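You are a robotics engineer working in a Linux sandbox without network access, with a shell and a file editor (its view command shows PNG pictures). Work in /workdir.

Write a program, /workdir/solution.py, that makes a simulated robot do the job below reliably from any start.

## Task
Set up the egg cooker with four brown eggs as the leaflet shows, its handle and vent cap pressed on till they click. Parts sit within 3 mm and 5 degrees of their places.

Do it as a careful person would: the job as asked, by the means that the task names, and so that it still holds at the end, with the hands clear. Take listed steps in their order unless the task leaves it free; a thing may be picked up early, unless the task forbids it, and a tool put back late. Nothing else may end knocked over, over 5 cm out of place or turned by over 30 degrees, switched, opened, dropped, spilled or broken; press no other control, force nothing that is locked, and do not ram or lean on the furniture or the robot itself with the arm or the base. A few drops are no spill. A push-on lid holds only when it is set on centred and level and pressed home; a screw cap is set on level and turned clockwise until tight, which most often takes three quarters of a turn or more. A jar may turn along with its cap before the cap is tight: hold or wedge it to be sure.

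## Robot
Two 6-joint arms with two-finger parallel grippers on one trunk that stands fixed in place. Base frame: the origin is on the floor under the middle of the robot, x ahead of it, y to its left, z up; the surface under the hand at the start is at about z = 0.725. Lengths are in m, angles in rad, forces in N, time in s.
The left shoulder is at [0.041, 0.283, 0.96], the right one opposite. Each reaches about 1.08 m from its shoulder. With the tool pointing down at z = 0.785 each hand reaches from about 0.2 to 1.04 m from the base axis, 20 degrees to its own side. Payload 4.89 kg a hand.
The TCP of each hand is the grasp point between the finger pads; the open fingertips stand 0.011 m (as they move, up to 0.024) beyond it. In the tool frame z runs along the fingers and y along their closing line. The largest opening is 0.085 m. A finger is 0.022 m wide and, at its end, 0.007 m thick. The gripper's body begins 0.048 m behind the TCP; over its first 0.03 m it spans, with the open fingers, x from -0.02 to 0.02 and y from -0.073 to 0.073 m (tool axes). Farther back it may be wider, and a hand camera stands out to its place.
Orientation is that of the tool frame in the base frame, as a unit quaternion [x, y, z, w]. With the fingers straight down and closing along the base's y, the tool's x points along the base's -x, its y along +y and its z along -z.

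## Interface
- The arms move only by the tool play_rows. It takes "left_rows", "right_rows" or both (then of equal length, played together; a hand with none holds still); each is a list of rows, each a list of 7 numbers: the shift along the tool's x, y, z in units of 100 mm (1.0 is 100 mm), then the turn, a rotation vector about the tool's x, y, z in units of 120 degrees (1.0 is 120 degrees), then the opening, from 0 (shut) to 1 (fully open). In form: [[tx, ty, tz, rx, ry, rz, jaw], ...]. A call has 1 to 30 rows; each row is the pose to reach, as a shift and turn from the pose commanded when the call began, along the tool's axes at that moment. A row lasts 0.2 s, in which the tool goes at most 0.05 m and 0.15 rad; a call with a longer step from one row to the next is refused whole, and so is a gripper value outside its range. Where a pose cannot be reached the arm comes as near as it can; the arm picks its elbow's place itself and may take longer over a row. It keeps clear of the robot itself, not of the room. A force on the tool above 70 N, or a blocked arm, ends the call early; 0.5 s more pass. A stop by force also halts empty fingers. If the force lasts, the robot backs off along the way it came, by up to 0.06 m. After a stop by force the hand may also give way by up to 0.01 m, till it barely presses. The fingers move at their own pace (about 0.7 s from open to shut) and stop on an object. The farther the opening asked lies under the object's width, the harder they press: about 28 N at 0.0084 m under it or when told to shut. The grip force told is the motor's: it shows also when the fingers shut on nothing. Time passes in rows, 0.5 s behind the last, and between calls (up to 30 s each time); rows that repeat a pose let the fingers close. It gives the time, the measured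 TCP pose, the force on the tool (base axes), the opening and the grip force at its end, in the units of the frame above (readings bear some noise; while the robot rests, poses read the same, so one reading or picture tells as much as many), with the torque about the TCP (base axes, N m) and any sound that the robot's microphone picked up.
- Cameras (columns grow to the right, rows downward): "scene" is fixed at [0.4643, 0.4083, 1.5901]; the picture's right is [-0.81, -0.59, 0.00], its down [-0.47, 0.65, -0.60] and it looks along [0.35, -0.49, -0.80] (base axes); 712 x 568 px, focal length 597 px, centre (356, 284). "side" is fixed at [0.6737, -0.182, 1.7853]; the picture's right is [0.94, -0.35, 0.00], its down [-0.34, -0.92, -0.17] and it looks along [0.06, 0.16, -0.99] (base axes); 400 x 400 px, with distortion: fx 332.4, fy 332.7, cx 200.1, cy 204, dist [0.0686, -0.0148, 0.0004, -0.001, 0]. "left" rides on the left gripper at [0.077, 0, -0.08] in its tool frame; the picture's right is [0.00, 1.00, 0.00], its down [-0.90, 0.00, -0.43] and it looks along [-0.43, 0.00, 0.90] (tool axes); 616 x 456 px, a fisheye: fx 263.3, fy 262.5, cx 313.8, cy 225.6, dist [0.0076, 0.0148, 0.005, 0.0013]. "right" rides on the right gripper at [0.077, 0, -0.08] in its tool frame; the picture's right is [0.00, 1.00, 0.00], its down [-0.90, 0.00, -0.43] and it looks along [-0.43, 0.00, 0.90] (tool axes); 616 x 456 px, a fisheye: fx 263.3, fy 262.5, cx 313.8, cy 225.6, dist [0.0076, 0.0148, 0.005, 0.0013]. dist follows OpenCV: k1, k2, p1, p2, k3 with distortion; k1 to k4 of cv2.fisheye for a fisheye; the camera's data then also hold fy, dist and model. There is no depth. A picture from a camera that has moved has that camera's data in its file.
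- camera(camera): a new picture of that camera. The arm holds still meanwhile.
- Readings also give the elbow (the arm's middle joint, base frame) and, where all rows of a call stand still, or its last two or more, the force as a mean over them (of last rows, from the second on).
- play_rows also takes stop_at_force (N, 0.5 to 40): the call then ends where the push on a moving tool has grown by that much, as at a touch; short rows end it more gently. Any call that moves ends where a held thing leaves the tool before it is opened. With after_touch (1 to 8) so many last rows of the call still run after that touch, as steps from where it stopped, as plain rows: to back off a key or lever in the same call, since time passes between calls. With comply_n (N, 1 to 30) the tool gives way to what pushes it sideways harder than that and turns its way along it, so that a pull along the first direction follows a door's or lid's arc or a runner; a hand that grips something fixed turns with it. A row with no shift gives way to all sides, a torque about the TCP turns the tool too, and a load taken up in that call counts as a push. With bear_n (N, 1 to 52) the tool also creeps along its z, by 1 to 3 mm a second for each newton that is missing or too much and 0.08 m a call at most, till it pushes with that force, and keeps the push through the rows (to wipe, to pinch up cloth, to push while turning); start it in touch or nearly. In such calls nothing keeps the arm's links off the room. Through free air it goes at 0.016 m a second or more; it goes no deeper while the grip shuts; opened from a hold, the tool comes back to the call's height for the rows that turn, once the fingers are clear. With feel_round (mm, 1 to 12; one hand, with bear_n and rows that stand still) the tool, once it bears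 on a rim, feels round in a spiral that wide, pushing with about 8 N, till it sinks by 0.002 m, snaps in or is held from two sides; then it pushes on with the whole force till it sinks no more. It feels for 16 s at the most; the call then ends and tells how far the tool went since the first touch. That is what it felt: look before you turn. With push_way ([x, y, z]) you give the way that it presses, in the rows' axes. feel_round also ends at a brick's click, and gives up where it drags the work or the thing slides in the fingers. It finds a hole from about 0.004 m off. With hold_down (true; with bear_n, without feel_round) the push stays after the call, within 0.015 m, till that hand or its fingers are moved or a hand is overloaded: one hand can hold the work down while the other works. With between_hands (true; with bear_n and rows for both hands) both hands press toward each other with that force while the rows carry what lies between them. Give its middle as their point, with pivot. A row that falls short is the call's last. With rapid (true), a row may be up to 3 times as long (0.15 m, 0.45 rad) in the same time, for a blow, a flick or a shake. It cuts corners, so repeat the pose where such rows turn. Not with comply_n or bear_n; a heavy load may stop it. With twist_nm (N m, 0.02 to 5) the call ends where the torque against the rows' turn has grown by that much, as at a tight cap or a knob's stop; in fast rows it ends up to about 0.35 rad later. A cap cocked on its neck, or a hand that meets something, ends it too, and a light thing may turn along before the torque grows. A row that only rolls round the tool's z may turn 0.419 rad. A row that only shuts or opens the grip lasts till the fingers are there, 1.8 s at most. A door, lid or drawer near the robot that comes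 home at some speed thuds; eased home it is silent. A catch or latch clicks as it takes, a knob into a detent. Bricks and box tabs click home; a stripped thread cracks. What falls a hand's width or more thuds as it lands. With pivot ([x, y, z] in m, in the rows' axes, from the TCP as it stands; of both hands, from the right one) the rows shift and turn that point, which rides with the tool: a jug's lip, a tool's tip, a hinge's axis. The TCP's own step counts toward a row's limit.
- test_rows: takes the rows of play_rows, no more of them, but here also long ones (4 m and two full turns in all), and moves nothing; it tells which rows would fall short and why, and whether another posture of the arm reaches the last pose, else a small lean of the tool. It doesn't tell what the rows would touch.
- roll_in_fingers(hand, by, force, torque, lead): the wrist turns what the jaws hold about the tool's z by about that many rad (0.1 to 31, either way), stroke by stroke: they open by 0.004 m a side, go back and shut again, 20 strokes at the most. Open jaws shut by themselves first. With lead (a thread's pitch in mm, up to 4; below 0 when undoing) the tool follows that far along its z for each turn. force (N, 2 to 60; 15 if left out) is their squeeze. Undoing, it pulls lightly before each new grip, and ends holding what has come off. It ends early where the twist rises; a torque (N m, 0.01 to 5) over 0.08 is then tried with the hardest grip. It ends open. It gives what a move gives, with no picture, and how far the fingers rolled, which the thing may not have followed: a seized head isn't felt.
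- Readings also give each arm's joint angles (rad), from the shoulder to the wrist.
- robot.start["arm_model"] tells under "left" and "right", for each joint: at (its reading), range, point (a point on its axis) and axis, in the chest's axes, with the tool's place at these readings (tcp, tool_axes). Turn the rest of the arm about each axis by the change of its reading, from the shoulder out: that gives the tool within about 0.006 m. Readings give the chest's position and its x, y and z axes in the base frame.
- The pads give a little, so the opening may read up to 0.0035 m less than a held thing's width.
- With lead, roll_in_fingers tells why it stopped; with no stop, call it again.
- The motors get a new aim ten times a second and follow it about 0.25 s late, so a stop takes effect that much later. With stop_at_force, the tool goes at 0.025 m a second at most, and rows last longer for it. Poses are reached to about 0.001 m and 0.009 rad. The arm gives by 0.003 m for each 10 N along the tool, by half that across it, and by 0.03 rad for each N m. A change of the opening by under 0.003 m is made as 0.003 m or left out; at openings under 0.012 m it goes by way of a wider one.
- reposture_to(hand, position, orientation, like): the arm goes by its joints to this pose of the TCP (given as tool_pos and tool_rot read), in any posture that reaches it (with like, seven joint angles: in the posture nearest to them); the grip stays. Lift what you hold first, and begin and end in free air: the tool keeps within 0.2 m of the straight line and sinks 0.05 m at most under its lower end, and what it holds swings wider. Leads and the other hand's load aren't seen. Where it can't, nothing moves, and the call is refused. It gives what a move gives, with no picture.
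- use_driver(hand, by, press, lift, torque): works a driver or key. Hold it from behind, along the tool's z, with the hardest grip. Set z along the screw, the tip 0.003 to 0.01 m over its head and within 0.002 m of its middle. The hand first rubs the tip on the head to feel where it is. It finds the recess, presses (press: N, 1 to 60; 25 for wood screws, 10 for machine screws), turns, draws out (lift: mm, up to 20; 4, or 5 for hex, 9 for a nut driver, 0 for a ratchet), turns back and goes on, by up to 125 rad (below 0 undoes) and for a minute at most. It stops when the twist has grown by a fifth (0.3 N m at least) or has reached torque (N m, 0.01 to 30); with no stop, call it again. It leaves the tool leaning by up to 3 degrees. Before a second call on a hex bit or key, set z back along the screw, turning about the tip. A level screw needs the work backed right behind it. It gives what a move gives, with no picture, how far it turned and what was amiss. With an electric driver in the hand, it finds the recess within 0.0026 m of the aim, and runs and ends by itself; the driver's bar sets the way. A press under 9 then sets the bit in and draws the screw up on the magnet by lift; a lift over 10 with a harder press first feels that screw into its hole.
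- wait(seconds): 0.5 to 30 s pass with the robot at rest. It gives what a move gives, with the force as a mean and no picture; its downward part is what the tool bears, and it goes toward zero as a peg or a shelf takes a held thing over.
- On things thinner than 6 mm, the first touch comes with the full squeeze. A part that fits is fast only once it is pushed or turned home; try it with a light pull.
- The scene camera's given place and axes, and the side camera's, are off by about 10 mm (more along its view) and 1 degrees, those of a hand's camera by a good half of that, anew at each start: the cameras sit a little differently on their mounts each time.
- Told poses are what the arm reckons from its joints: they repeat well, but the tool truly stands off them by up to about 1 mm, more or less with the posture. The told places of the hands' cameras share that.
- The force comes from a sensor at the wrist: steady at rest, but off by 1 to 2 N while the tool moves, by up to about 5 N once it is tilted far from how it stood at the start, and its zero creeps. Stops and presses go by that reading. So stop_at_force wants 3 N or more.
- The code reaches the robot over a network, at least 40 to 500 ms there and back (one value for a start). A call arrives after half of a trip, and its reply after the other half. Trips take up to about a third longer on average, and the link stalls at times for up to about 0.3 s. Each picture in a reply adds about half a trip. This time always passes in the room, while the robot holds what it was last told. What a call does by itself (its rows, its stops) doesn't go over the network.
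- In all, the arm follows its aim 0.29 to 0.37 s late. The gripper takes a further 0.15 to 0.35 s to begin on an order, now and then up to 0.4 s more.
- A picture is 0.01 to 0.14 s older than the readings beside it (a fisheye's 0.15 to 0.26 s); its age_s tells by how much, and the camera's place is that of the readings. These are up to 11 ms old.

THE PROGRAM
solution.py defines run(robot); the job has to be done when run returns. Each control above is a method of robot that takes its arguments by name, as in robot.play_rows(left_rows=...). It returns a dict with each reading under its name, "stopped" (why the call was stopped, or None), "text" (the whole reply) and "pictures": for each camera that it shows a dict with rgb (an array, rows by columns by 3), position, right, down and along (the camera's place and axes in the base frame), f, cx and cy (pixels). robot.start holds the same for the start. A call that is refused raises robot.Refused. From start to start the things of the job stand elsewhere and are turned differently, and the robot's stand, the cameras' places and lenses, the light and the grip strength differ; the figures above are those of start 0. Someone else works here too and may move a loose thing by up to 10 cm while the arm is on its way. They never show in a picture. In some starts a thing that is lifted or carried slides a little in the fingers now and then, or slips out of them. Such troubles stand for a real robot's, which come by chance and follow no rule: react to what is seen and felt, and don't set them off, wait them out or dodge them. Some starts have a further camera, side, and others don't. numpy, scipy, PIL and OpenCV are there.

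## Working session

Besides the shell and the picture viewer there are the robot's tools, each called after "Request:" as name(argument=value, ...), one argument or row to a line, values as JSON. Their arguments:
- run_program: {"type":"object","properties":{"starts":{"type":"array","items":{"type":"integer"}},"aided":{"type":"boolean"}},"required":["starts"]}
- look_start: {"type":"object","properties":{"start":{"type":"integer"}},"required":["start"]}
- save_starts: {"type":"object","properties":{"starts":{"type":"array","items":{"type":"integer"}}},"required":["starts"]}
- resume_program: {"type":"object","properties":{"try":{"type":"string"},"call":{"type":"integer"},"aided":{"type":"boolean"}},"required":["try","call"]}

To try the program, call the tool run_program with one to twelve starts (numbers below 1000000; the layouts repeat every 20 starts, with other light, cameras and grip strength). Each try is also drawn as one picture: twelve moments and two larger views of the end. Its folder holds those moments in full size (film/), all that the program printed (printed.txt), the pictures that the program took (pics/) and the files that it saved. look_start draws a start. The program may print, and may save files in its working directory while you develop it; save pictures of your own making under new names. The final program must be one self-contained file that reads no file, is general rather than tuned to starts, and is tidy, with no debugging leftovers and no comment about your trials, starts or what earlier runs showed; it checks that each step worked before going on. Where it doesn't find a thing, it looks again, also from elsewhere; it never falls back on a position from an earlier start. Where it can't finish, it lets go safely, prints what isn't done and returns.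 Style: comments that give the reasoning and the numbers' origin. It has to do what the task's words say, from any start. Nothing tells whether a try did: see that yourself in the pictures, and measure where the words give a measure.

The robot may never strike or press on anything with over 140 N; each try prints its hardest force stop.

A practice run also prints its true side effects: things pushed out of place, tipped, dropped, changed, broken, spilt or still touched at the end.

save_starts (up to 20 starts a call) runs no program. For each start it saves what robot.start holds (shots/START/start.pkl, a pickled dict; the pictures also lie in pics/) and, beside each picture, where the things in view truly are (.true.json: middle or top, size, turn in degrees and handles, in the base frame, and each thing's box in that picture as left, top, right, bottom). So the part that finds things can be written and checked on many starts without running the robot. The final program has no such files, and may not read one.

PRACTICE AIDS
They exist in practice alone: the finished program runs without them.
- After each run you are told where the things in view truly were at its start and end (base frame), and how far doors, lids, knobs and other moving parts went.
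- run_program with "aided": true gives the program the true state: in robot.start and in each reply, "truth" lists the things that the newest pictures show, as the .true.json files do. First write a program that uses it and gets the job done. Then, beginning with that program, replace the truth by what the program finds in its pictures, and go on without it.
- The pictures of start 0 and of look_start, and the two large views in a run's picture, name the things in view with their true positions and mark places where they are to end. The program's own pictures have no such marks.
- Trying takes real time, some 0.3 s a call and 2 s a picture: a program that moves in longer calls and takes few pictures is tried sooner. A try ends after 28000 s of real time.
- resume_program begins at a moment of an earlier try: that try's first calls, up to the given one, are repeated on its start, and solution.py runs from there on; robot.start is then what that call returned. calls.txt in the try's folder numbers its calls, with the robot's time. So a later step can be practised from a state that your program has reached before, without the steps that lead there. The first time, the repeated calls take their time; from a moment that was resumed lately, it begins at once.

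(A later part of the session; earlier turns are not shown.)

```bash
cd /workdir && cat src/d_job.py | sed -n 1,470p
```

```text
# ---------------------------------------------------------------- the parts

TABLE = 0.725  # from the task's text
BOARD = TABLE + 8 * MM  # the prep boards' top
RACK_SEAT, LID_SEAT = 50 * MM, 56 * MM  # the base's two ledges, over its foot
HANDLE_SEAT, EGG_SEAT = 14 * MM, 5.4 * MM  # the feet of handle and egg, over the rack's foot
CAP_SEAT = 98 * MM  # the cap's foot, over the lid's foot
CUP_RING = 44.5 * MM  # the cups lie on this circle, midway between the rows of dots
EGG_PIVOT = 21 * MM  # an egg rocks in its conical cup about this point of its axis
PATCH = (0.19, 0.22)  # half the size of the patch of table that is searched in one picture
TOPPLED = 30 * DEG  # a part that leans more than this has fallen over

# Priors for the fits: deviations of three shifts and three turns.
STANDING = np.array([3 * MM, 3 * MM, 0.3 * MM, 1e-4, 1e-4, 1e-4])
ANY_HEIGHT = np.array([3 * MM, 3 * MM, 5 * MM, 1e-4, 1e-4, 1e-4])
LEANING = np.array([3 * MM, 3 * MM, 3 * MM, 6 * DEG, 6 * DEG, 1e-4])
LYING = np.array([4 * MM, 4 * MM, 8 * MM, 12 * DEG, 12 * DEG, 12 * DEG])
IN_CUP = np.array([0.5 * MM, 0.5 * MM, 0.8 * MM, 8 * DEG, 8 * DEG, 1e-4])
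FIXED = np.full(6, 1e-6)
SLID_DOWN = np.array([0.3 * MM, 0.3 * MM, 3 * MM, 1e-4, 1e-4, 1e-4])
SLID = np.array([3 * MM, 0.6 * MM, 3 * MM, 1e-4, 1e-4, 1e-4])  # y is the fingers' closing line: the pads fix it
SLID_AND_TURNED = np.array([3 * MM, 0.6 * MM, 3 * MM, 1 * DEG, 5 * DEG, 1e-4])
ANY_YAW = np.array([0, 0, 0, 0, 0, 10 * DEG])
AROUND = np.array([0, 60, -60, 120, -120]) * DEG  # directions to choose from, the handiest first
APPROACH = 0.036  # this far short of a grasp the fingertips are still clear of the part
LEANING_ROOM = 0.04  # a leaning hand's camera hangs up to this much lower than its load
# Where the fit of a held part starts, in turn, till it takes: shifts along the pads and turns between them.
SLIDES = [np.array([x * MM, 0, z * MM, 0, 0, 0]) for z, x in product((0, 5, -5, 10, -10), (0, 5, -5))]
SLIDES += [np.array([0, 0, 0, 0, angle * DEG, 0]) for angle in (12, -12, 24, -24, 36, -36)]

# Where a part is tried in turn if it meets the rim: the fits have 1 to 1.5 mm of play, so the tries lie 1.4 mm apart.
PROBES = [[np.zeros(3)], [np.zeros(3)] + [1.4 * MM * heading(k * 60 * DEG) for k in (0, 3, 1, 4, 2, 5)],
          [2.7 * MM * heading(k * 30 * DEG) for k in (0, 6, 3, 9, 1, 7, 4, 10, 2, 8, 5, 11)], [np.zeros(3)]]


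@dataclass
class Grasp:
    tool: Pose
    middle: float  # the height over the part's foot that comes between the pads
    width: float
    opening: float


@dataclass(eq=False)
class Part:
    """How a part is recognised and handled."""
    shape: Shape
    rests: float  # z of its foot where it is laid out
    grip: float  # the TCP's height over the foot, with the fingertips 2 to 3 mm clear of what is below
    middle: float  # the height over its foot at which the pads hold it
    width: float
    opening: float
    entry: float  # at this height over its seat it is still clear of the rim that takes it
    caught: float  # a touch higher than this over its seat is on that rim
    score: float  # least value of scan; clutter mostly stays below it
    support: float = 0.0  # least support of an outline fit, likewise
    leeway: float = 0.08  # the support that a fit can gain from shading and background alone
    lean_error: float = 2 * DEG  # a fit's lean can be off by this much
    squeeze: float = 0.085  # the fingers are told to shut this much under its width
    falls: tuple = ()  # the tilts, in degrees, at which it comes to rest when it has fallen over
    propped: tuple = ()  # tilts at which it may lean in a holder or on the base's rim

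    @property
    def name(self):
        return self.shape.name

    def resting(self, point, tilt, towards=0.0):
        """Its pose on a board with its middle over point, when its top leans by tilt towards an azimuth."""
        R = turn(tilt * heading(towards + np.pi / 2))
        pose = Pose([*point[:2], 0] - self.middle * R[:, 2], R)
        return pose.shifted(((BOARD if tilt else self.rests) + self.shape.extent(pose, -UP).max()) * UP)

    def fallen(self, point, tilt, ways):
        """Its poses when it has fallen over there to one of its tilts, in so many directions."""
        return [self.resting(point, tilt * DEG, 2 * np.pi * k / ways) for k in range(1 if tilt == 180 else ways)]

    def grasp(self, pose, R):
        """How it is taken with the tool turned by R."""
        if pose.tilt < TOPPLED:
            return Grasp(Pose(pose.at(self.grip - 0.012) - 0.012 * R[:, 2], R), self.middle, self.width, self.opening)
        shape, middle, width, closing = self.shape, self.middle, self.width, R[:, 1]
        between = np.abs(shape.levels - middle) < 0.011
        if abs(pose.axis @ closing) > 0.4:  # by its ends
            middle, between = shape.height / 2, slice(None)
            width = shape.extent(pose, closing).max() + shape.extent(pose, -closing).max()
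        # The pads' last 22 mm square goes round the middle, but its lower corner stays 2 mm over the underside.
        underside = -shape.extent(pose, -UP)[between].max()
        pads = pose.at(middle)
        pads[2] = max(pads[2], underside + 0.011 * (abs(R[2, 0]) + abs(R[2, 2])) + 0.002)
        return Grasp(Pose(pads - (finger_reach(width) - 0.011) * R[:, 2], R), middle, width, width + 0.014)


RACK_PART = Part(RACK, BOARD, grip=0.031, middle=0.012, width=0.018, opening=0.026, entry=0.018, caught=0.003,
                 score=0.35, propped=(12, 25))
HANDLE_PART = Part(HANDLE, BOARD + 0.002, grip=0.074, middle=0.06, width=0.019, opening=0.04, entry=0.015,
                   caught=0.006, score=0.36, support=0.55, leeway=0.17, falls=(87,))
# An egg is squeezed by 4 mm only: about half the gripper's force.
EGG_PART = Part(EGG, BOARD + 0.0053, grip=0.044, middle=0.035, width=0.0415, opening=0.056, entry=0.014, caught=0.003,
                score=0.4, support=0.62, leeway=0.17, lean_error=7 * DEG, squeeze=0.0045, falls=(84,),
                propped=(20, 50, 130, 160))
LID_PART = Part(LID, BOARD, grip=0.116, middle=0.094, width=0.0248, opening=0.05, entry=0.013, caught=0.0045,
                score=0.3, support=0.58, propped=(11, 23))
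CAP_PART = Part(CAP, BOARD, grip=0.0335, middle=0.015, width=0.032, opening=0.05, entry=0.014, caught=0.004,
                score=0.4, support=0.4, falls=(44, 90, 180))


def see(part, views, guess, spread, axes=np.eye(3), others=()):
    """A part's pose near guess, or None if the pictures don't show it there."""
    if part is RACK_PART:
        return fit_dots(views[-1], match_dots(views[-1], guess, 0.015, 5), spread + ANY_YAW)
    fit = fit_outline(views, part.shape, guess, spread, part.middle, others, axes)
    if part is LID_PART:  # the wall's two faces are easily mistaken for each other, so nearby places are tried too
        nudges = 0.7 * np.r_[(axes * spread[:3]).T, -(axes * spread[:3]).T]
        fit = max([fit] + [fit_outline(views, LID, fit.pose.shifted(nudge), spread, part.middle, others, axes, (1.5, 1))
                           for nudge in nudges], key=lambda trial: trial.support)
    if fit.support < part.support or fit.seen < 0.35:
        return None
    # The cap's outline looks much the same upside down, and from the side it doesn't tell the distance. Its vents do.
    if part is CAP_PART and guess.tilt < TOPPLED:
        return fit_dots(views[-1], match_vents(views[-1], fit.pose), spread + ANY_YAW)
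    return fit.pose


def see_standing(part, views, guess):
    """The fit of a part that stands, perhaps leaning a little, within 15 mm of guess; or None."""
    for rough, _ in scan(views[-1], part.shape, guess, (0.015, 0.015), 2):
        pose = see(part, views[-1:], rough, ANY_HEIGHT)
        pose = pose and see(part, views, pose, LEANING)
        if pose and pose.tilt < part.lean_error:
            pose = see(part, views, Pose(pose.at(part.middle) - part.middle * UP), ANY_HEIGHT)
        if pose:
            return replace(fit_outline(views, part.shape, pose, STANDING, windows=(1,)), pose=pose)
    return None


def see_held(part, view, guess, others):
    """The pose of a part that is held upright, and may have slid in the fingers from guess.

    One picture tells little about a shift along the line of sight: a free fit can be 5 mm off that way. So the
    plainest account that fits about as well is taken: the part has not moved, has slid down, or has slid any way.
    """
    if part is RACK_PART:
        return see(part, [view], guess, LEANING) or guess
    axes = pointing_down(tool_yaw(view.tool.R))

    def fit(start, spread):
        return see(part, [view], start, spread, axes, others)

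    def support(pose):
        return fit_outline([view], part.shape, pose, FIXED, others=others, windows=(1.5,)).support

    middle = guess.at(part.middle)
    starts = (guess.moved(np.kron(np.eye(2), axes) @ slide, middle) for slide in SLIDES)
    free = next(filter(None, (fit(start, SLID_AND_TURNED) for start in starts)), guess)
    enough, shift = support(free) - part.leeway, free.at(part.middle) - middle
    if support(guess) > enough:
        return guess
    plainer = fit(guess.shifted(shift * UP), SLID_DOWN), fit(guess.shifted(shift), SLID)
    return next((pose for pose in plainer if pose and support(pose) > enough), free)


def cap_misfit(view, pose):
    """How much a picture speaks against the cap lying that way round, in pixels of its silhouette.

    Its edges fit nearly as well with the ends swapped. From the side its green stem tells, from the ends its vents.
    """
    facing = unit(view.camera.p - pose.at(CAP_PART.middle)) @ pose.axis
    if facing > 0.5 and match_vents(view, pose):
        return -5000
    mask = np.zeros(view.log.shape[:2], np.uint8)
    for piece in CAP.pieces:
        cv2.fillConvexPoly(mask, cv2.convexHull(np.rint(view.project(pose(piece.surface))).astype(np.int32)), 1)
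    if not mask.any():
        return 0
    near = cv2.dilate(mask, np.ones((41, 41))) > 0  # 20 px round it: the stem's length
    inside, green = mask[near] > 0, greenness(view.log[near])
    is_green = green > (np.median(green[inside]) + np.median(green[~inside])) / 2
    # Vents show up to about 40 degrees off the axis; missing ones weigh as much as the stem's silhouette.
    return np.count_nonzero(is_green != inside) + 250 * (facing > 0.75)


def see_fallen(part, views, point, others):
    """The best fit of a part that has fallen within 45 mm of point, or None."""
    refine = partial(fit_outline, views, part.shape, spread=LYING, pivot_height=part.middle, others=others,
                     windows=(6, 4, 2, 1.2, 1))
    fits = []
    for tilt in part.falls + part.propped:
        hits = [scan(views[1], part.shape, guess, (0.045, 0.045), 1)[0] for guess in part.fallen(point, tilt, 24)]
        best = np.argsort([-score for _, score in hits])[:3]
        for k in np.union1d(best, (best + 12) % len(hits)):  # the two ends look much alike, so both ways are tried
            fits.append(refine(fit_outline(views[1:2], part.shape, hits[k][0], LYING / 2, part.middle,
                                           windows=(5, 3)).pose))
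    fits = [fit for fit in fits if fit.support > max(part.support, 0.58) and fit.seen > 0.35
            and (fit.pose.tilt > TOPPLED or part.propped)]
    best = max(fits, key=lambda fit: fit.closeness, default=None)
    if best and part is CAP_PART:
        swapped = refine(best.pose @ Pose(33 * MM * UP, np.diag([1, -1, -1])))  # turned over about its head's middle
        best = min(best, swapped, key=lambda fit: sum(cap_misfit(view, fit.pose) for view in views))
        if all(cap_misfit(view, best.pose) > 600 for view in views):  # 1 px all round it makes about 200
            return None
    return best


def clear_spots(view, middle):
    """Spots 30 mm apart round middle, those first whose surroundings show the fewest edges."""
    x, y = np.meshgrid(np.arange(-90, 91) * 2 * MM, np.arange(-105, 106) * 2 * MM)
    grid = np.stack([x, y, 0 * x], -1) + [*middle[:2], BOARD]
    flat = cv2.GaussianBlur(sample(view.log, view.project(grid)), (0, 0), 1)
    edges = np.hypot(*np.gradient(flat, axis=(0, 1))).max(-1) - 0.05  # wood grain stays under 0.05
    edges = ndimage.gaussian_filter(np.where(view.sees(grid), np.maximum(edges, 0), 0.1), 15)
    inner = np.s_[30:-30:15, 30:-30:15]
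    return grid[inner].reshape(-1, 3)[np.argsort(edges[inner].ravel())]


def button_azimuth(view, base):
    """Where round the base's wall its green button is, or None. The wall is unrolled from the picture."""
    azimuths = bearing(view.camera.p - base.p) + np.arange(-60, 60.1, 0.5) * DEG
    wall = np.array([[base.p + 84 * MM * heading(a) + h * UP for a in azimuths] for h in np.arange(10, 31) * MM])
    green = greenness(sample(view.log, view.project(wall)))
    green = np.clip(green - np.median(green) - 0.08, 0, None) * view.sees(wall)
    column = green.sum(0)
    # The button is 16 mm wide: 11 degrees, or 22 columns.
    middle = int(np.argmax(ndimage.uniform_filter1d(column, 22)))
    near = slice(max(middle - 16, 0), middle + 17)
    if np.count_nonzero(green[:, near]) < 80 or not view.sees(wall[10, near]).all():
        return None
    return float(np.average(azimuths[near], weights=np.count_nonzero(green[:, near], 0)))


# ---------------------------------------------------------------- the job

class Job:
    def __init__(self, robot):
        self.left, self.right = Hand(robot, 'left'), Hand(robot, 'right')
        self.seen = {}  # where each part was last seen in this run
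        self.base = self.rack = self.lid = None  # the cooker as last seen
        self.button = None  # (azimuth, where the base stood when it was read)
        self.handle_in = False
        self.filled, self.doubted = set(), set()  # the cups with an egg in, and those of them that need another look
        self.misses = 0  # failed tries in a row at gripping something
        self.top = BOARD + LID.height  # of the tallest thing in the working area

    # ------------------------------------------------------------ getting about

    def go(self, hand, point, R, opening=None):
        """Takes an empty hand to a pose: up, across at a height clear of everything, and down under guard."""
        level = self.top + 0.036  # fingertips reach 24 mm beyond the TCP
        point = np.array(point, float)
        if apart(point, hand.aim.p) > 0.02:
            hand.rise(level)
            if hand.aim.axis[2] > -0.9:  # a leaning hand's camera may hang lower than its fingers
                hand.move(hand.within_reach(hand.aim.p), pointing_down(hand.yaw))
            if point[2] < level:
                hand.move([*point[:2], level], R, opening)
        if point[2] >= level:
            hand.move(point, R, opening)
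        elif hand.move(point, R, opening, step=0.01, guard=5):
            hand.move(hand.aim.p + 0.03 * UP)
            raise Setback('the hand touched something on its way down')

    def clearance(self, tool, opening):
        """The least distance of a hand in that pose from the known tall things, and of its body from the boards."""
        lid = self.lid or self.seen.get('lid')
        things = [(BASE, self.base)] + self.clutter() + [(LID, lid)] * (lid is not None)
        middles, radii = hand_spheres(tool, opening)
        distances = [shape.distance(pose, middles) for shape, pose in things]
        return np.min(distances + [np.where(radii > 0.014, middles[:, 2] - BOARD, 1)] - radii)

    def look_from(self, hand, point, yaw=0.0, opening=None):
        self.go(hand, hand.within_reach(point), pointing_down(yaw), opening)
        return hand.look()

    def park(self, hand):
        """Back over the table's near edge, on the hand's own side, where the other arm has room."""
        point = hand.shoulder * [1, 0.8, 0] + [0.5, 0, TABLE + 0.25]
        if apart(point, hand.aim.p) > 0.02 or hand.aim.p[2] < point[2] - 0.02:
            self.go(hand, point, pointing_down())

    def take_turn(self, hand):
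        self.park(self.right if hand is self.left else self.left)
        return hand

    def lookouts(self, hand, last):
        """Pictures to search in: from over the last sighting, then from all over the hand's half of the table."""
        if last is not None:
            yield self.look_from(hand, [*last.p[:2], TABLE + 0.2], 0, hand.FULL_OPENING)
        side = np.sign(hand.shoulder[1])
        for x, y, yaw in ((0.8, 0.22, 0), (0.8, 0.03, 0), (0.7, 0.35, -1.2), (0.68, 0.1, 1.2), (0.85, 0.38, 0)):
            yield self.look_from(hand, [x, side * y, TABLE + 0.23], side * yaw, hand.FULL_OPENING)

    @staticmethod
    def under(view):
        """The middle of the patch of table that a picture shows well."""
        return view.camera.p - 0.06 * view.tool.R[:, 0]

    def candidates(self, view, shape, height, least, count=4):
        """Likely places of a part that stands upright at that height."""
        hits = scan(view, shape, Pose([*self.under(view)[:2], height]), PATCH, count)
        return [pose for pose, score in hits if score > least]

    def fallen_candidates(self, view, part):
        """Likely poses of a part that has fallen over, no two at the same place."""
        guesses = [guess for tilt in part.falls or part.propped for guess in part.fallen(self.under(view), tilt, 16)]
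        hits = [hit for guess in guesses for hit in scan(view, part.shape, guess, PATCH, 6)]
        poses = []
        for pose, score in sorted(hits, key=lambda hit: -hit[1]):
            if score > part.score and all(apart(pose.at(part.middle), p.at(part.middle)) > 0.03 for p in poses):
                poses.append(pose)
        return poses

    # ------------------------------------------------------------ finding things

    def calibrate(self, hand, rack):
        """Finds how the hand's camera really sits (it is off by up to 15 mm), using the rack's dots."""
        views = [self.look_from(hand, rack.p + height * UP, yaw, hand.FULL_OPENING)
                 for yaw, height in ((0.9, 0.115), (-0.9, 0.1), (0, 0.085))]
        result = calibrate(views, hand.told_mount, rack)
        if result is None:
            raise Setback("the camera's views of the rack don't agree")
        hand.mount, hand.calibrated = result[0], True
        return result[1]

    def find_rack(self, hand):
        """The pose of the rack outside the base. The second search takes in a rack that leans on something."""
        for thorough in (False, True):
            for view in self.lookouts(hand, self.seen.get('rack')):
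                guesses = (self.fallen_candidates(view, RACK_PART)[:2] if thorough
                           else self.candidates(view, RACK, BOARD, RACK_PART.score, 2))
                for guess in guesses:
                    R = swing(UP, guess.axis) @ pointing_down()
                    self.go(hand, hand.within_reach(guess.at(0.115)), R)
                    close = hand.look()
                    if thorough:
                        guess = fit_outline([view, close], RACK, guess, 2 * LEANING, windows=(10, 6, 4, 2, 1)).pose
                    match = match_dots(close, guess, 0.1, 9)
                    if match is None:
                        continue
                    self.seen['rack'] = match[0]
                    rack = (fit_dots(close, match, 2 * LEANING + ANY_YAW) if hand.calibrated
                            else self.calibrate(hand, match[0]))
                    if rack is not None:
                        self.seen['rack'] = rack
                        return rack
        raise Unfinished("the rack can't be found")

    def inspect(self, hand, part, guess):
        """A close look from several sides at a part thought to be near guess. Its pose, or None."""
        point, opening = guess.at(part.middle), part.opening + 0.02
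        upright = guess if guess.tilt < TOPPLED else part.resting(point, 0)

        def look(yaw):
            tool = Pose(upright.at(part.grip) + 0.05 * UP, pointing_down(yaw))
            while self.clearance(tool, opening) < 0.005:
                tool = tool.shifted(0.01 * UP)
            return self.look_from(hand, tool.p, yaw, opening)

        aside = 0.8 * np.sign(hand.shoulder[1])
        views = [look(aside), look(0)]
        fits = [see_standing(part, views, upright)]
        doubtful = fits[0] is None or fits[0].support < part.support + 0.22 or fits[0].pose.tilt > part.lean_error
        if part.falls and doubtful:
            fits.append(see_fallen(part, views + [look(-aside)], point, self.clutter(guess)))
        best = max(filter(None, fits), key=lambda fit: fit.closeness, default=None)
        return best and best.pose

    def leads(self, hand, part):
        """Places to inspect for a part, each with whether a fallen one will do. The second search takes those in."""
        last = self.seen.get(part.name)
        if last and last.tilt > TOPPLED:
            yield last, True
        for thorough in (False, True):
            for view in self.lookouts(hand, last):
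                guesses = list(filter(self.is_loose, self.candidates(view, part.shape, part.rests, part.score, 8)))[:4]
                if thorough:
                    guesses = list(filter(self.is_loose, self.fallen_candidates(view, part)))[:2] + guesses
                # A fallen egg waits till last: then the tray is empty, and its cup faces the robot.
                yield from product(guesses, [thorough or part is not EGG_PART or len(self.filled) == 3])

    def find(self, hand, part):
        """The pose of a part that is outside the cooker."""
        for guess, may_lie in self.leads(hand, part):
            pose = self.inspect(hand, part, guess)
            if pose and self.is_loose(pose) and (may_lie or pose.tilt < TOPPLED):
                self.seen[part.name] = pose
                return pose
        raise Unfinished(f"the {part.name} can't be found")

    def is_loose(self, pose):
        return apart(pose.at(0.015), self.base.p) > BASE.radius

    def clutter(self, near=None):
        """What stands in the cooker; with near, also the cup or the base that may hide a part which is there."""
        things = [(EGG, Pose(self.cup(k)[0])) for k in self.filled]
        if near and self.base and self.is_loose(near):
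            things.append((BASE, self.base))
        if self.handle_in:
            things.append((HANDLE, Pose(self.rack.at(HANDLE_SEAT))))
            things += [(CUP, Pose(self.cup(k)[0])) for k in range(4) if near and apart(near.p, self.cup(k)[0]) < 0.015]
        return things

    def see_base(self, view, shape=BASE_RIM, others=(), search=False):
        """Updates the base's place from a picture. False if it isn't in view where expected (or, searching, at all)."""
        # Before its calibration a camera is off by up to 15 mm, in height too.
        spread, windows = (STANDING, (5, 3, 2, 1.2, 1)) if view.calibrated else (ANY_HEIGHT * 3, (14, 9, 5, 3, 2, 1))
        for guess in self.candidates(view, shape, TABLE, 0.2, 3) if search else [self.base]:
            fit = fit_outline([view], shape, guess, spread, others=others, windows=windows)
            if fit.support > 0.6 and fit.seen > 0.35:
                self.base = Pose([*fit.pose.p[:2], TABLE])
                return True
        return False

    def find_base(self, hand, shape):
        if self.base and self.see_base(self.look_from(hand, self.base.p + 0.16 * UP, 0, hand.FULL_OPENING), shape):
            return
        for view in self.lookouts(hand, self.base):
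            for guess in self.candidates(view, shape, TABLE, 0.3, 2):
                if self.see_base(self.look_from(hand, guess.p + 0.16 * UP), shape, search=True):
                    return
        raise Unfinished("the cooker's base can't be found")

    def read_button(self, hand):
        """The direction of the base's front, which the leaflet shows in line with a row of the rack's dots."""
        if self.button and apart(self.button[1].p, self.base.p) < 2.5 * MM:
            return self.button[0]
        for yaw in (0, 55 * DEG, -55 * DEG):
            # The button stands out from the wall, so it reads true only from straight in front.
            for _ in range(3):
                view = self.look_from(hand, self.base.p - 0.12 * heading(yaw) + 0.15 * UP, yaw, hand.FULL_OPENING)
                azimuth = button_azimuth(view, self.base) if self.see_base(view) else None
                if azimuth is None:
                    break
                if abs(wrap(azimuth + np.pi - yaw)) < 4 * DEG:
                    self.button = azimuth, self.base
                    return azimuth
                yaw = wrap(azimuth + np.pi)
        raise Setback("the base's button isn't to be seen")

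    def see_rack(self, view, reach=0.015):
        """Updates the pose of the rack in the base from a picture. False if too few of its dots show."""
        guess = self.rack or self.base.shifted(RACK_SEAT * UP)
        level = Pose([*guess.p[:2], TABLE + RACK_SEAT], turn(UP * guess.yaw))
        match = match_dots(view, level, reach, 5 if reach < 0.02 else 8)
        # With few dots in sight, height and tilt can't be told from the place, so they are taken as known.
        many = match is not None and len(match[1]) >= 10
        rack = fit_dots(view, match, (LEANING if many else STANDING) + ANY_YAW)
        if rack is None:
            return False
        if apart(rack.p, self.base.p) > 4 * MM:
            self.base = Pose([*rack.p[:2], TABLE])
        self.rack = rack
        return True

    def find_cooker(self, hand):
        """Looks down on the base with the rack in it. False if the rack isn't there."""
        for attempt in range(2):
            view = self.look_from(hand, [*self.base.p[:2], max(TABLE + 0.17, self.top + 0.036)], 0, hand.FULL_OPENING)
            if self.see_rack(view) and self.see_base(view):
                return True
            if attempt == 0:
                self.find_base(hand, BASE_RIM)
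        return False

    # ------------------------------------------------------------ picking up and setting down

    def take(self, hand, part, lift):
        """Finds a loose part and lifts it to z = lift, held so that the hand can stand it upright."""
        for _ in range(4):
            pose = self.find(hand, part)
```

```bash
cd /workdir && cat src/d_job.py | sed -n 470,900p
```

```text
            pose = self.find(hand, part)
            if pose.tilt < TOPPLED:  # after two misses something may be in the fingers' way, so they turn
                return self.pick(hand, part, pose, AROUND[self.misses // 2 % 3], lift)
            print(f'The {part.name} has fallen over.')
            self.find_cooker(hand)
            spots = self.survey(hand)
            self.pick_fallen(hand, part, pose, lift + LEANING_ROOM)
            if hand.load.can_stand:
                return hand.move(hand.within_reach(hand.aim.p), pointing_down(hand.yaw / 2))
            self.lay_down(hand, spots)
        raise Setback(f"the {part.name} can't be stood upright")

    def survey(self, hand):
        """Looks over the hand's side of the table. Notes where the lid stands, and gives free spots."""
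        middle = hand.shoulder * [1, 0.7, 0] + [0.65, 0, TABLE + 0.27]
        view = self.look_from(hand, middle + [0.08, 0, 0], 0, hand.FULL_OPENING)
        for lid in filter(self.is_loose, self.candidates(view, LID, BOARD, LID_PART.score, 1)):
            self.seen['lid'] = lid
        # The floor looks free too. The table is sure to reach only as far out as the foot of the rack or lid did.
        outer = self.seen.get('rack' if hand is self.left else 'lid', self.base).p[1]
        width = abs(outer - self.base.p[1]) + 0.05
        return [spot for spot in clear_spots(view, middle) if abs(spot[1] - self.base.p[1]) < max(width, 0.25)][:30]

    def pick(self, hand, part, pose, yaw, lift):
        """Takes a standing part, last seen at pose, and lifts its foot to z = lift."""
        axis = pose.axis if pose.tilt > 1.2 * DEG else UP
        for lean in np.arange(0, 25, 8) * DEG:  # leaning the fingers outward gains reach
            R = swing(UP, axis) @ pointing_down(yaw, lean)
            if hand.can_reach(Pose([*pose.p[:2], lift + part.grip], R)):
                break
        else:
            raise Unfinished(f'the {part.name} is out of reach')
        self.close_in(hand, part, pose, R)
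        hand.move(hand.aim.p + 0.02 * axis, step=0.005)  # straight out of its holder first
        self.lift(hand, lift + part.shape.radius * np.sin(pose.tilt))  # its lower edge has to clear things too

    def pick_fallen(self, hand, part, pose, lift):
        """Takes a fallen part across its axis, with the hand leaning towards its top as far as there is room.

        Close to the cooker the fingers have to close along its wall, however the part lies, and the wrist leans away.
        """
        ways = [bearing(pose.axis)] if pose.tilt < 160 * DEG else AROUND
        turns = [pointing_down(way, -lean * DEG) for lean in (45, 30, 15, 0) for way in ways]
        turns += [pointing_down(ways[0] + skew * DEG, lean * DEG)
                  for skew in (0, 180, 90, -90, 45, -45, 135, -135) for lean in (0, 12, 25) if skew or lean]
        grasps = [part.grasp(pose, R) for R in turns]

        def room(grasp):
            """The hand's clearance; a grasp counts as cramped too if the base would hide the part from the camera."""
            eye = (grasp.tool @ hand.mount).p - APPROACH * grasp.tool.axis
            hidden = self.is_loose(pose) and BASE.hides(self.base, eye, pose.at(part.middle)[None], 0)[0]
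            return min(self.clearance(grasp.tool, grasp.opening), 2 * MM) - 0.01 * hidden

        best = max(map(room, grasps))
        grasps = sorted((grasp for grasp in grasps if room(grasp) > best - 6 * MM), key=room, reverse=True)
        for grasp in np.roll(grasps, -self.misses):  # a grasp that has failed goes to the back of the row
            if hand.can_reach(Pose([*grasp.tool.p[:2], lift + 0.03], grasp.tool.R), grasp.tool):
                self.close_in(hand, part, pose, grasp.tool.R)
                # The base's wall flares by 4 mm, and would catch a part that lies against it and goes straight up.
                away = unit((pose.p - self.base.p) * [1, 1, 0]) * self.is_loose(pose)
                hand.move(hand.aim.p + 0.06 * UP + 0.012 * away, step=0.012)
                return self.lift(hand, lift)
        raise Unfinished(f'the {part.name} is out of reach')

    def lay_down(self, hand, spots):
        """Lays a fallen part on a free spot, as near upright as it will lie, and turned so that it is easy to take."""
        part, held = hand.load.part, hand.load.held
        for tilt, spot, yaw in product([*np.radians(part.falls), hand.load.home.tilt], spots, AROUND):
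            axis = pointing_down(yaw) @ held.axis
            pose = part.resting(spot, tilt, bearing(axis))
            R = swing(axis, pose.axis) @ pointing_down(yaw)
            tools = Pose(pose.p - R @ held.p, R), part.grasp(pose, pointing_down(bearing(axis), -45 * DEG)).tool
            if (all(abs(tool_yaw(tool.R)) < 150 * DEG and self.clearance(tool, part.opening) > MM for tool in tools)
                    and all(hand.can_reach(Pose([*tool.p[:2], hand.aim.p[2]], tool.R), tool) for tool in tools)):
                break
        else:
            raise Setback(f'there is no room to turn the {part.name}')
        place = tools[0].p
        hand.move([*place[:2], hand.aim.p[2]], R, step=0.03)
        too_soon = hand.move(place + 0.012 * UP, step=0.01, guard=4)
        if too_soon or not hand.move(place - 0.014 * UP, step=0.002, guard=3.5):  # the table is 8 mm under the boards
            raise Setback(f"the {part.name} didn't come down on the table")
        self.seen[part.name] = hand.carried
        self.release(hand, 0.04)

    def close_in(self, hand, part, pose, R):
        """Brings the open fingers round a part and grips it."""
        standing, grasp = pose.tilt < TOPPLED, part.grasp(pose, R)
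        self.misses += 1
        self.go(hand, grasp.tool.at(-APPROACH), R, grasp.opening)
        # The part may be moved at any time, so it is checked from just before it and again with the fingers round it.
        for first in (True, False):
            again = see(part, [hand.look()], pose, STANDING + (not standing) * ANY_YAW / 5, others=self.clutter(pose))
            if again is None and not (first or standing):
                break  # the fingers shade a lying part; the width at which they shut will tell if it is there
            if again is None or apart(again.p, pose.p) > 5 * MM:
                raise Setback(f'the {part.name} is no longer where it was seen')
            pose = self.seen[part.name] = again
            point = part.grasp(pose, R).tool.p
            if (first or apart(point, hand.tool.p) > 1.5 * MM) and hand.move(point, step=0.005, guard=4):
                # Beside a fallen part a fingertip may well meet the ground or a board's edge just short of the goal.
                if standing or np.linalg.norm(point - hand.tool.p) > 8 * MM:
                    raise Setback(f'a finger touched something beside the {part.name}')
                hand.move(hand.aim.p + 2 * MM * UP)
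                break
        self.grip(hand, part, pose)
        self.misses = 0

    @staticmethod
    def grip(hand, part, pose):
        grasp = part.grasp(pose, hand.aim.R)
        hand.set_fingers(max(grasp.width - part.squeeze, 0))
        if abs(hand.gap - grasp.width) > 2.8 * MM:
            raise Setback(f'the fingers shut at {hand.gap / MM:.0f} mm, which is not the width of the {part.name}')
        held = hand.tool.inverse() @ pose
        held = held.shifted([0, -held.at(grasp.middle)[1], 0])  # the fingers centre what they shut on
        hand.load, hand.clicked = Load(part, held, hand.gap, hand.tool @ held), False

    @staticmethod
    def lift(hand, height):
        hand.rise(height + hand.tool.p[2] - hand.carried.p[2], step=0.012)

    def check_hold(self, hand):
        """Takes a picture, and updates from it the pose of the held part. Gives the picture."""
        view, load = hand.look(), hand.load
        load.held = view.tool.inverse() @ see_held(load.part, view, view.tool @ load.held, self.clutter())
        if not load.can_stand:
            raise Setback(f'the {load.part.name} has turned too far in the fingers')
        return view

    def set_down(self, hand, target, refresh):
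        """Carries the held part to its place and lowers it till it touches there.

        target() gives the place of its foot and the tool's yaw; refresh(view) updates what that rests on and is
        False if the picture doesn't show it.
        """
        part, carry = hand.load.part, hand.carried.p[2]
        blind = hand.load.lean > 20 * DEG  # a leaning hand may not see the place; it has been looked at just before

        def over(height):
            place, yaw = target()
            R = pointing_down(yaw)
            R = swing(R @ hand.load.held.axis, UP) @ R
            return np.r_[place[:2], height] - R @ hand.load.held.p, R

        def goes_in(offset):
            """A light touch, so that nothing is dragged along. True if the part gets down to its seat."""
            point, R = over(seat + part.entry - 3 * MM)
            hand.rise(point[2])
            hand.move(point + offset, R)
            touched = hand.move(over(seat - 5 * MM)[0] + offset, step=0.002, guard=3.5)
            self.check_hold(hand)
            return (touched or hand.clicked) and hand.carried.p[2] < seat + part.caught

        for offsets in PROBES:
            for _ in range(4):
                aimed = over(carry)
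                hand.move(*aimed, step=0.03)
                if not refresh(self.check_hold(hand)) and not blind:
                    self.search_while_holding(hand)
                elif apart(over(carry)[0], aimed[0]) < 0.01:
                    break
            else:
                raise Setback(f"the {part.name}'s place isn't to be seen")
            before, seat = target()[0], target()[0][2]
            if apart(over(carry)[0], hand.aim.p) > 2 * MM:
                hand.move(*over(carry))
            if not hand.move(*over(seat + part.entry), step=0.01, guard=4):
                refresh(self.check_hold(hand))  # from this close the load may hide its place: then the last look counts
                if apart(target()[0], before) < 3 * MM and any(map(goes_in, offsets)):
                    return
            if hand.clicked:  # it is fast, so it must not be lifted
                return
            self.lift(hand, carry)
        raise Setback(f"the {part.name} doesn't go into its place")

    def search_while_holding(self, hand):
        """Looks for a base that was moved, from places where the load doesn't hide it."""
        side, shape = np.sign(hand.shoulder[1]), hand.load.part.shape
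        for shift in ([0, 0, 0], [0.02, 0.14 * side, 0], [-0.1, 0.05 * side, 0]):
            if any(shift):
                hand.move(hand.within_reach(np.r_[(self.base.p + shift)[:2], hand.aim.p[2]]), step=0.03)
            view, old = hand.look(), self.base
            if self.see_base(view, others=[(shape, hand.carried)] * (shape is not LID), search=True):
                self.rack = self.rack and self.rack.shifted(self.base.p - old.p)
                return

    @staticmethod
    def press_home(hand):
        """Presses straight down, harder each time, till the click is heard. Push fits take 6 to 30 N."""
        for force in (14, 22, 30, 36):
            if not hand.clicked:
                hand.press(force)
        if not hand.clicked:
            raise Setback(f"the {hand.load.part.name} didn't click")

    @staticmethod
    def release(hand, clearance):
        part = hand.load.part
        hand.let_go(hand.load.gap + min(part.opening - part.width, 0.012))
        hand.move(hand.aim.p - clearance * hand.aim.R[:, 2], step=0.015)

    def free_hands(self):
        """After a setback: sets down what a hand still holds where it was taken from, opens, and lifts clear."""
        for hand in (self.left, self.right):
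            if hand.load and not hand.clicked:
                with suppress(Setback):
                    home = hand.load.home @ hand.load.held.inverse()
                    self.lift(hand, self.top + 0.006 + LEANING_ROOM * (hand.load.home.tilt > TOPPLED))
                    hand.move([*home.p[:2], hand.aim.p[2]], home.R, step=0.03)
                    hand.move(home.p - 0.005 * UP, step=0.005, guard=4)
            if hand.load or hand.aim.p[2] < self.top + 0.035:
                with suppress(Setback):
                    hand.let_go(max(hand.opening, hand.gap + 0.01))
                    hand.rise(self.top + 0.036, step=0.015)

    # ------------------------------------------------------------ the leaflet's steps

    def draw_base_in(self):
        """Slides the base towards the robot, no farther than it takes for the left hand to reach the farthest cup."""
        reach = 0.905 - CUP_RING - 5 * MM  # fingers down, an arm reaches 0.905 m at the height eggs are carried
        shoulder = self.left.shoulder
        for _ in range(4):
            self.find_base(self.take_turn(self.left), BASE)
            if apart(self.base.p, shoulder) < reach + 8 * MM:
                return
            x, y = self.base.p[:2]
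            goal = shoulder[0] + np.sqrt(max(reach ** 2 - (y - shoulder[1]) ** 2, 0.3))
            # Shut fingers go inside, 8 mm over the heating plate, and meet the near wall 62 mm from the middle.
            inside = np.array([x - 0.035, y, TABLE + 0.072])
            hand = self.left if apart(inside, shoulder) < 0.905 else self.take_turn(self.right)
            self.go(hand, inside, pointing_down(), 0)
            hand.move([goal - 0.062, y, inside[2]], step=0.005, guard=15)
            hand.move(hand.aim.p + [0.015, 0, 0.005])
            self.base = Pose([hand.aim.p[0] + 0.047, y, TABLE])
        raise Setback("the base doesn't come within reach")

    def rack_errors(self, hand):
        """How far the rack in the base is off: sideways, in height, in tilt and in turn."""
        front = self.read_button(hand)
        return (apart(self.rack.p, self.base.p), abs(self.rack.p[2] - TABLE - RACK_SEAT), self.rack.tilt,
                abs(wrap(self.rack.yaw - front, np.pi / 2)))

    def put_rack(self, attempt):
        hand = self.take_turn(self.left)
        # About half of what the task allows at first, so that the eggs have room too; later, what it allows.
        limits = (1.8 * MM, 1.5 * MM, 1.5 * DEG, 2.2 * DEG) if attempt < 3 else (2.7 * MM, 2 * MM, 2 * DEG, 4.5 * DEG)
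        if attempt and self.base and self.find_cooker(hand):
            if np.all(np.array(self.rack_errors(hand)) < limits):
                return
            rack, lift = self.rack, TABLE + RACK_SEAT + RACK_PART.entry + 0.004
        else:
            self.rack = None
            rack, lift = self.find_rack(hand), TABLE + 0.082  # 11 mm over the eggs in their tray
            self.draw_base_in()
        front = self.read_button(hand)

        def target():
            if apart(self.base.p, hand.shoulder) > 0.9:
                raise Setback('the base has been moved out of reach')
            return self.base.at(RACK_SEAT), wrap(front - (Pose(UP, pointing_down()) @ hand.load.held).yaw, np.pi / 2)

        # The fingers close along a row of dots: only there is room for them between the cups.
        self.pick(hand, RACK_PART, rack, wrap(rack.yaw, np.pi / 2), lift)
        self.set_down(hand, target, lambda view: self.see_base(view, others=[(RACK, hand.carried)]))
        self.rack = hand.carried
        self.release(hand, 0.04)
        if not self.find_cooker(hand):
            raise Setback("the rack isn't in the base")
        if np.any(np.array(self.rack_errors(hand)) > limits):
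            raise Setback('the rack is off its place')

    def put_handle(self, attempt):
        hand = self.take_turn(self.right)
        if not hand.calibrated:
            if attempt:
                self.find_base(hand, BASE_RIM)
            view = self.look_from(hand, self.base.p + 0.17 * UP, 0, hand.FULL_OPENING)
            match = match_dots(view, Pose(self.base.at(RACK_SEAT), self.rack.R), 0.12, 9)
            if match is None:
                raise Setback("the rack isn't to be seen")
            self.rack = self.calibrate(hand, match[0])
            self.base = Pose([*self.rack.p[:2], TABLE])
        self.take(hand, HANDLE_PART, self.top + 0.006)
        self.set_down(hand, lambda: (self.rack.at(HANDLE_SEAT), 0), lambda view: self.see_rack(view, 0.03))
        self.press_home(hand)
        self.handle_in, self.top = True, TABLE + RACK_SEAT + HANDLE_SEAT + HANDLE.height
        self.release(hand, 0.04)

    def cup(self, k):
        """Foot of the egg in cup k, and the tool's yaw there: the fingers close round the rack, clear of the handle."""
        azimuth = wrap(self.rack.yaw, np.pi / 2) + (-45, 45, -135, 135)[k] * DEG
        return self.rack.p + CUP_RING * heading(azimuth) + EGG_SEAT * UP, wrap(azimuth, np.pi)

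    def see_egg(self, hand, k):
        """The pose of the egg in cup k, from three slanting views that show its lean; None if there is no egg."""
        views, places = [], []
        for yaw in (-80 * DEG, 0, 80 * DEG)[::1 if hand.yaw < 0 else -1]:
            point = [*(self.cup(k)[0] - 0.035 * heading(yaw))[:2], self.top + 0.036]
            views.append(self.look_from(hand, point, yaw, hand.FULL_OPENING))
            self.see_rack(views[-1])
            places.append(self.cup(k)[0])
        upright = Pose(np.mean(places, 0))  # 1 mm of error in the cup's place would read as 4 degrees of lean
        fit = fit_outline(views, EGG, upright, IN_CUP, EGG_PIVOT, self.clutter(upright), windows=(8, 5, 3, 2, 1.2, 1))
        return fit.pose if fit.support > 0.6 else None

    def put_egg(self, k, attempt):
        hand = self.take_turn(self.left)
        self.filled.discard(k)
        if attempt:  # whatever went wrong may have disturbed the other eggs
            self.doubted |= self.filled
        if (k == 0 or attempt) and not self.find_cooker(hand):
            raise Setback("the rack isn't to be seen")
        limit = (3 if attempt < 6 else 4.5) * DEG  # the lean is read to about 1.5 degrees
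        egg = self.see_egg(hand, k) if attempt or k in self.doubted else None
        if egg is None:
            self.take(hand, EGG_PART, self.top + 0.006)
        elif egg.tilt > limit:
            self.pick(hand, EGG_PART, egg, self.cup(k)[1], self.cup(k)[0][2] + 0.03)
        if hand.load:
            self.set_down(hand, lambda: self.cup(k), self.see_rack)
            self.release(hand, 0.05)
            egg = self.see_egg(hand, k)
            if egg is None or egg.tilt > limit:
                raise Setback("the egg doesn't stand upright in its cup")
        self.filled.add(k)
        self.doubted.discard(k)

    def check_eggs(self, attempt):
        while self.doubted:
            self.put_egg(min(self.doubted), 0)

    def true_up_rack(self, attempt):
        """The rack has 1.7 mm of play, and handle and eggs nudge it. So it is slid to the middle by its handle."""
        hand = self.take_turn(self.right)
        for _ in range(2):
            if not self.find_cooker(hand):
                raise Setback("the rack isn't to be seen")
            shift = (self.base.p - self.rack.p) * [1, 1, 0]
            twist = wrap(self.read_button(hand) - self.rack.yaw, np.pi / 2)
            if np.linalg.norm(shift) < 1.2 * MM and abs(twist) < 2.2 * DEG:
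                return
            handle = Pose(self.rack.at(HANDLE_SEAT))
            self.go(hand, handle.at(HANDLE_PART.grip + 0.005), pointing_down(self.cup(0)[1] + 45 * DEG), 0.03)
            self.grip(hand, HANDLE_PART, handle)
            hand.clicked = True  # it is fast, so it must not be lifted
            hand.move(hand.aim.p + shift, turn(UP * twist) @ hand.aim.R)
            self.release(hand, 0.04)

    def lid_is_down(self, hand):
        """Touches the lid's neck with shut fingers: a lid caught on the rim stands 4 mm or more too high."""
        level = TABLE + LID_SEAT + LID.height + finger_reach(0)
        self.go(hand, [*self.lid.p[:2], level + 0.012], pointing_down(), 0)
        touched = hand.move([*self.lid.p[:2], level - 0.005], step=0.002, guard=3.5)
        error = hand.tool.p[2] - level
        hand.rise(level + 0.015)
        if not touched:
            raise Setback("the lid isn't on the base")
        return error < 2 * MM

    def put_lid(self, attempt):
        hand = self.take_turn(self.right)
        lid = self.lid and self.inspect(hand, LID_PART, self.lid)
        lid = lid or self.find(hand, LID_PART)
        self.pick(hand, LID_PART, lid, 0, TABLE + RACK_SEAT + HANDLE_SEAT + HANDLE.height + 0.008)
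        self.set_down(hand, lambda: (self.base.at(LID_SEAT), 0), self.see_base)
        self.lid, self.top = hand.carried, TABLE + LID_SEAT + LID.height
        self.release(hand, 0.03)
        if not self.lid_is_down(hand):
            raise Setback('the lid is caught on the rim')

    def put_cap(self, attempt):
        hand = self.take_turn(self.right)
        # The lid has about 1 mm of play in the base; the fingers' last place on its neck tells which way it lies.
        offset = (self.lid.p - self.base.p) * [1, 1, 0]
        neck = unit(offset) * min(np.linalg.norm(offset) / 2, MM) + (LID_SEAT + CAP_SEAT) * UP
        carry = TABLE + LID_SEAT + LID.height + 0.012

        def look():
            view = self.look_from(hand, [*self.base.p[:2], carry + 0.055], 0, hand.FULL_OPENING)
            self.see_base(view)
            return view

        on_neck = attempt and see_standing(CAP_PART, [look()], Pose(self.base.p + neck + 4 * MM * UP))
        if on_neck:
            self.pick(hand, CAP_PART, on_neck.pose, 0, carry)
        else:
            self.take(hand, CAP_PART, carry)
        self.set_down(hand, lambda: (self.base.p + neck, 0),
                      lambda view: self.see_base(view, others=[(CAP, hand.carried)]))
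        self.press_home(hand)
        self.top = TABLE + LID_SEAT + CAP_SEAT + CAP.height
        self.release(hand, 0.04)
        cap = see(CAP_PART, [look()], Pose(self.base.p + neck), LEANING)
        if cap is None or np.linalg.norm(cap.p - self.base.at(LID_SEAT + CAP_SEAT)) > 3 * MM:
            raise Unfinished("the cap has clicked, but it doesn't look to be in its place")

    def carry_out(self, name, step):
        for attempt in range(8):
            try:
                return step(attempt)
            except Setback as setback:
                print(f'{name}: {setback}')
                self.free_hands()
        raise Unfinished('too many setbacks')

    def run(self):
        steps = [('rack into the base', self.put_rack), ('handle into the rack', self.put_handle),
                 *((f'egg {k + 1} into its cup', partial(self.put_egg, k)) for k in range(4)),
                 ('eggs checked', self.check_eggs), ('rack centred', self.true_up_rack),
                 ('lid onto the base', self.put_lid), ('vent cap onto the lid', self.put_cap)]
        try:
            while steps:
                self.carry_out(*steps[0])
                steps.pop(0)
            print('The egg cooker is set up.')
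        except Unfinished as reason:
            print(f'Stopped: {reason}. Not done: ' + ', '.join(name for name, _ in steps))
            self.free_hands()
        for hand in (self.left, self.right):
            with suppress(Setback):
                self.park(hand)


def run(robot):
    Job(robot).run()
```

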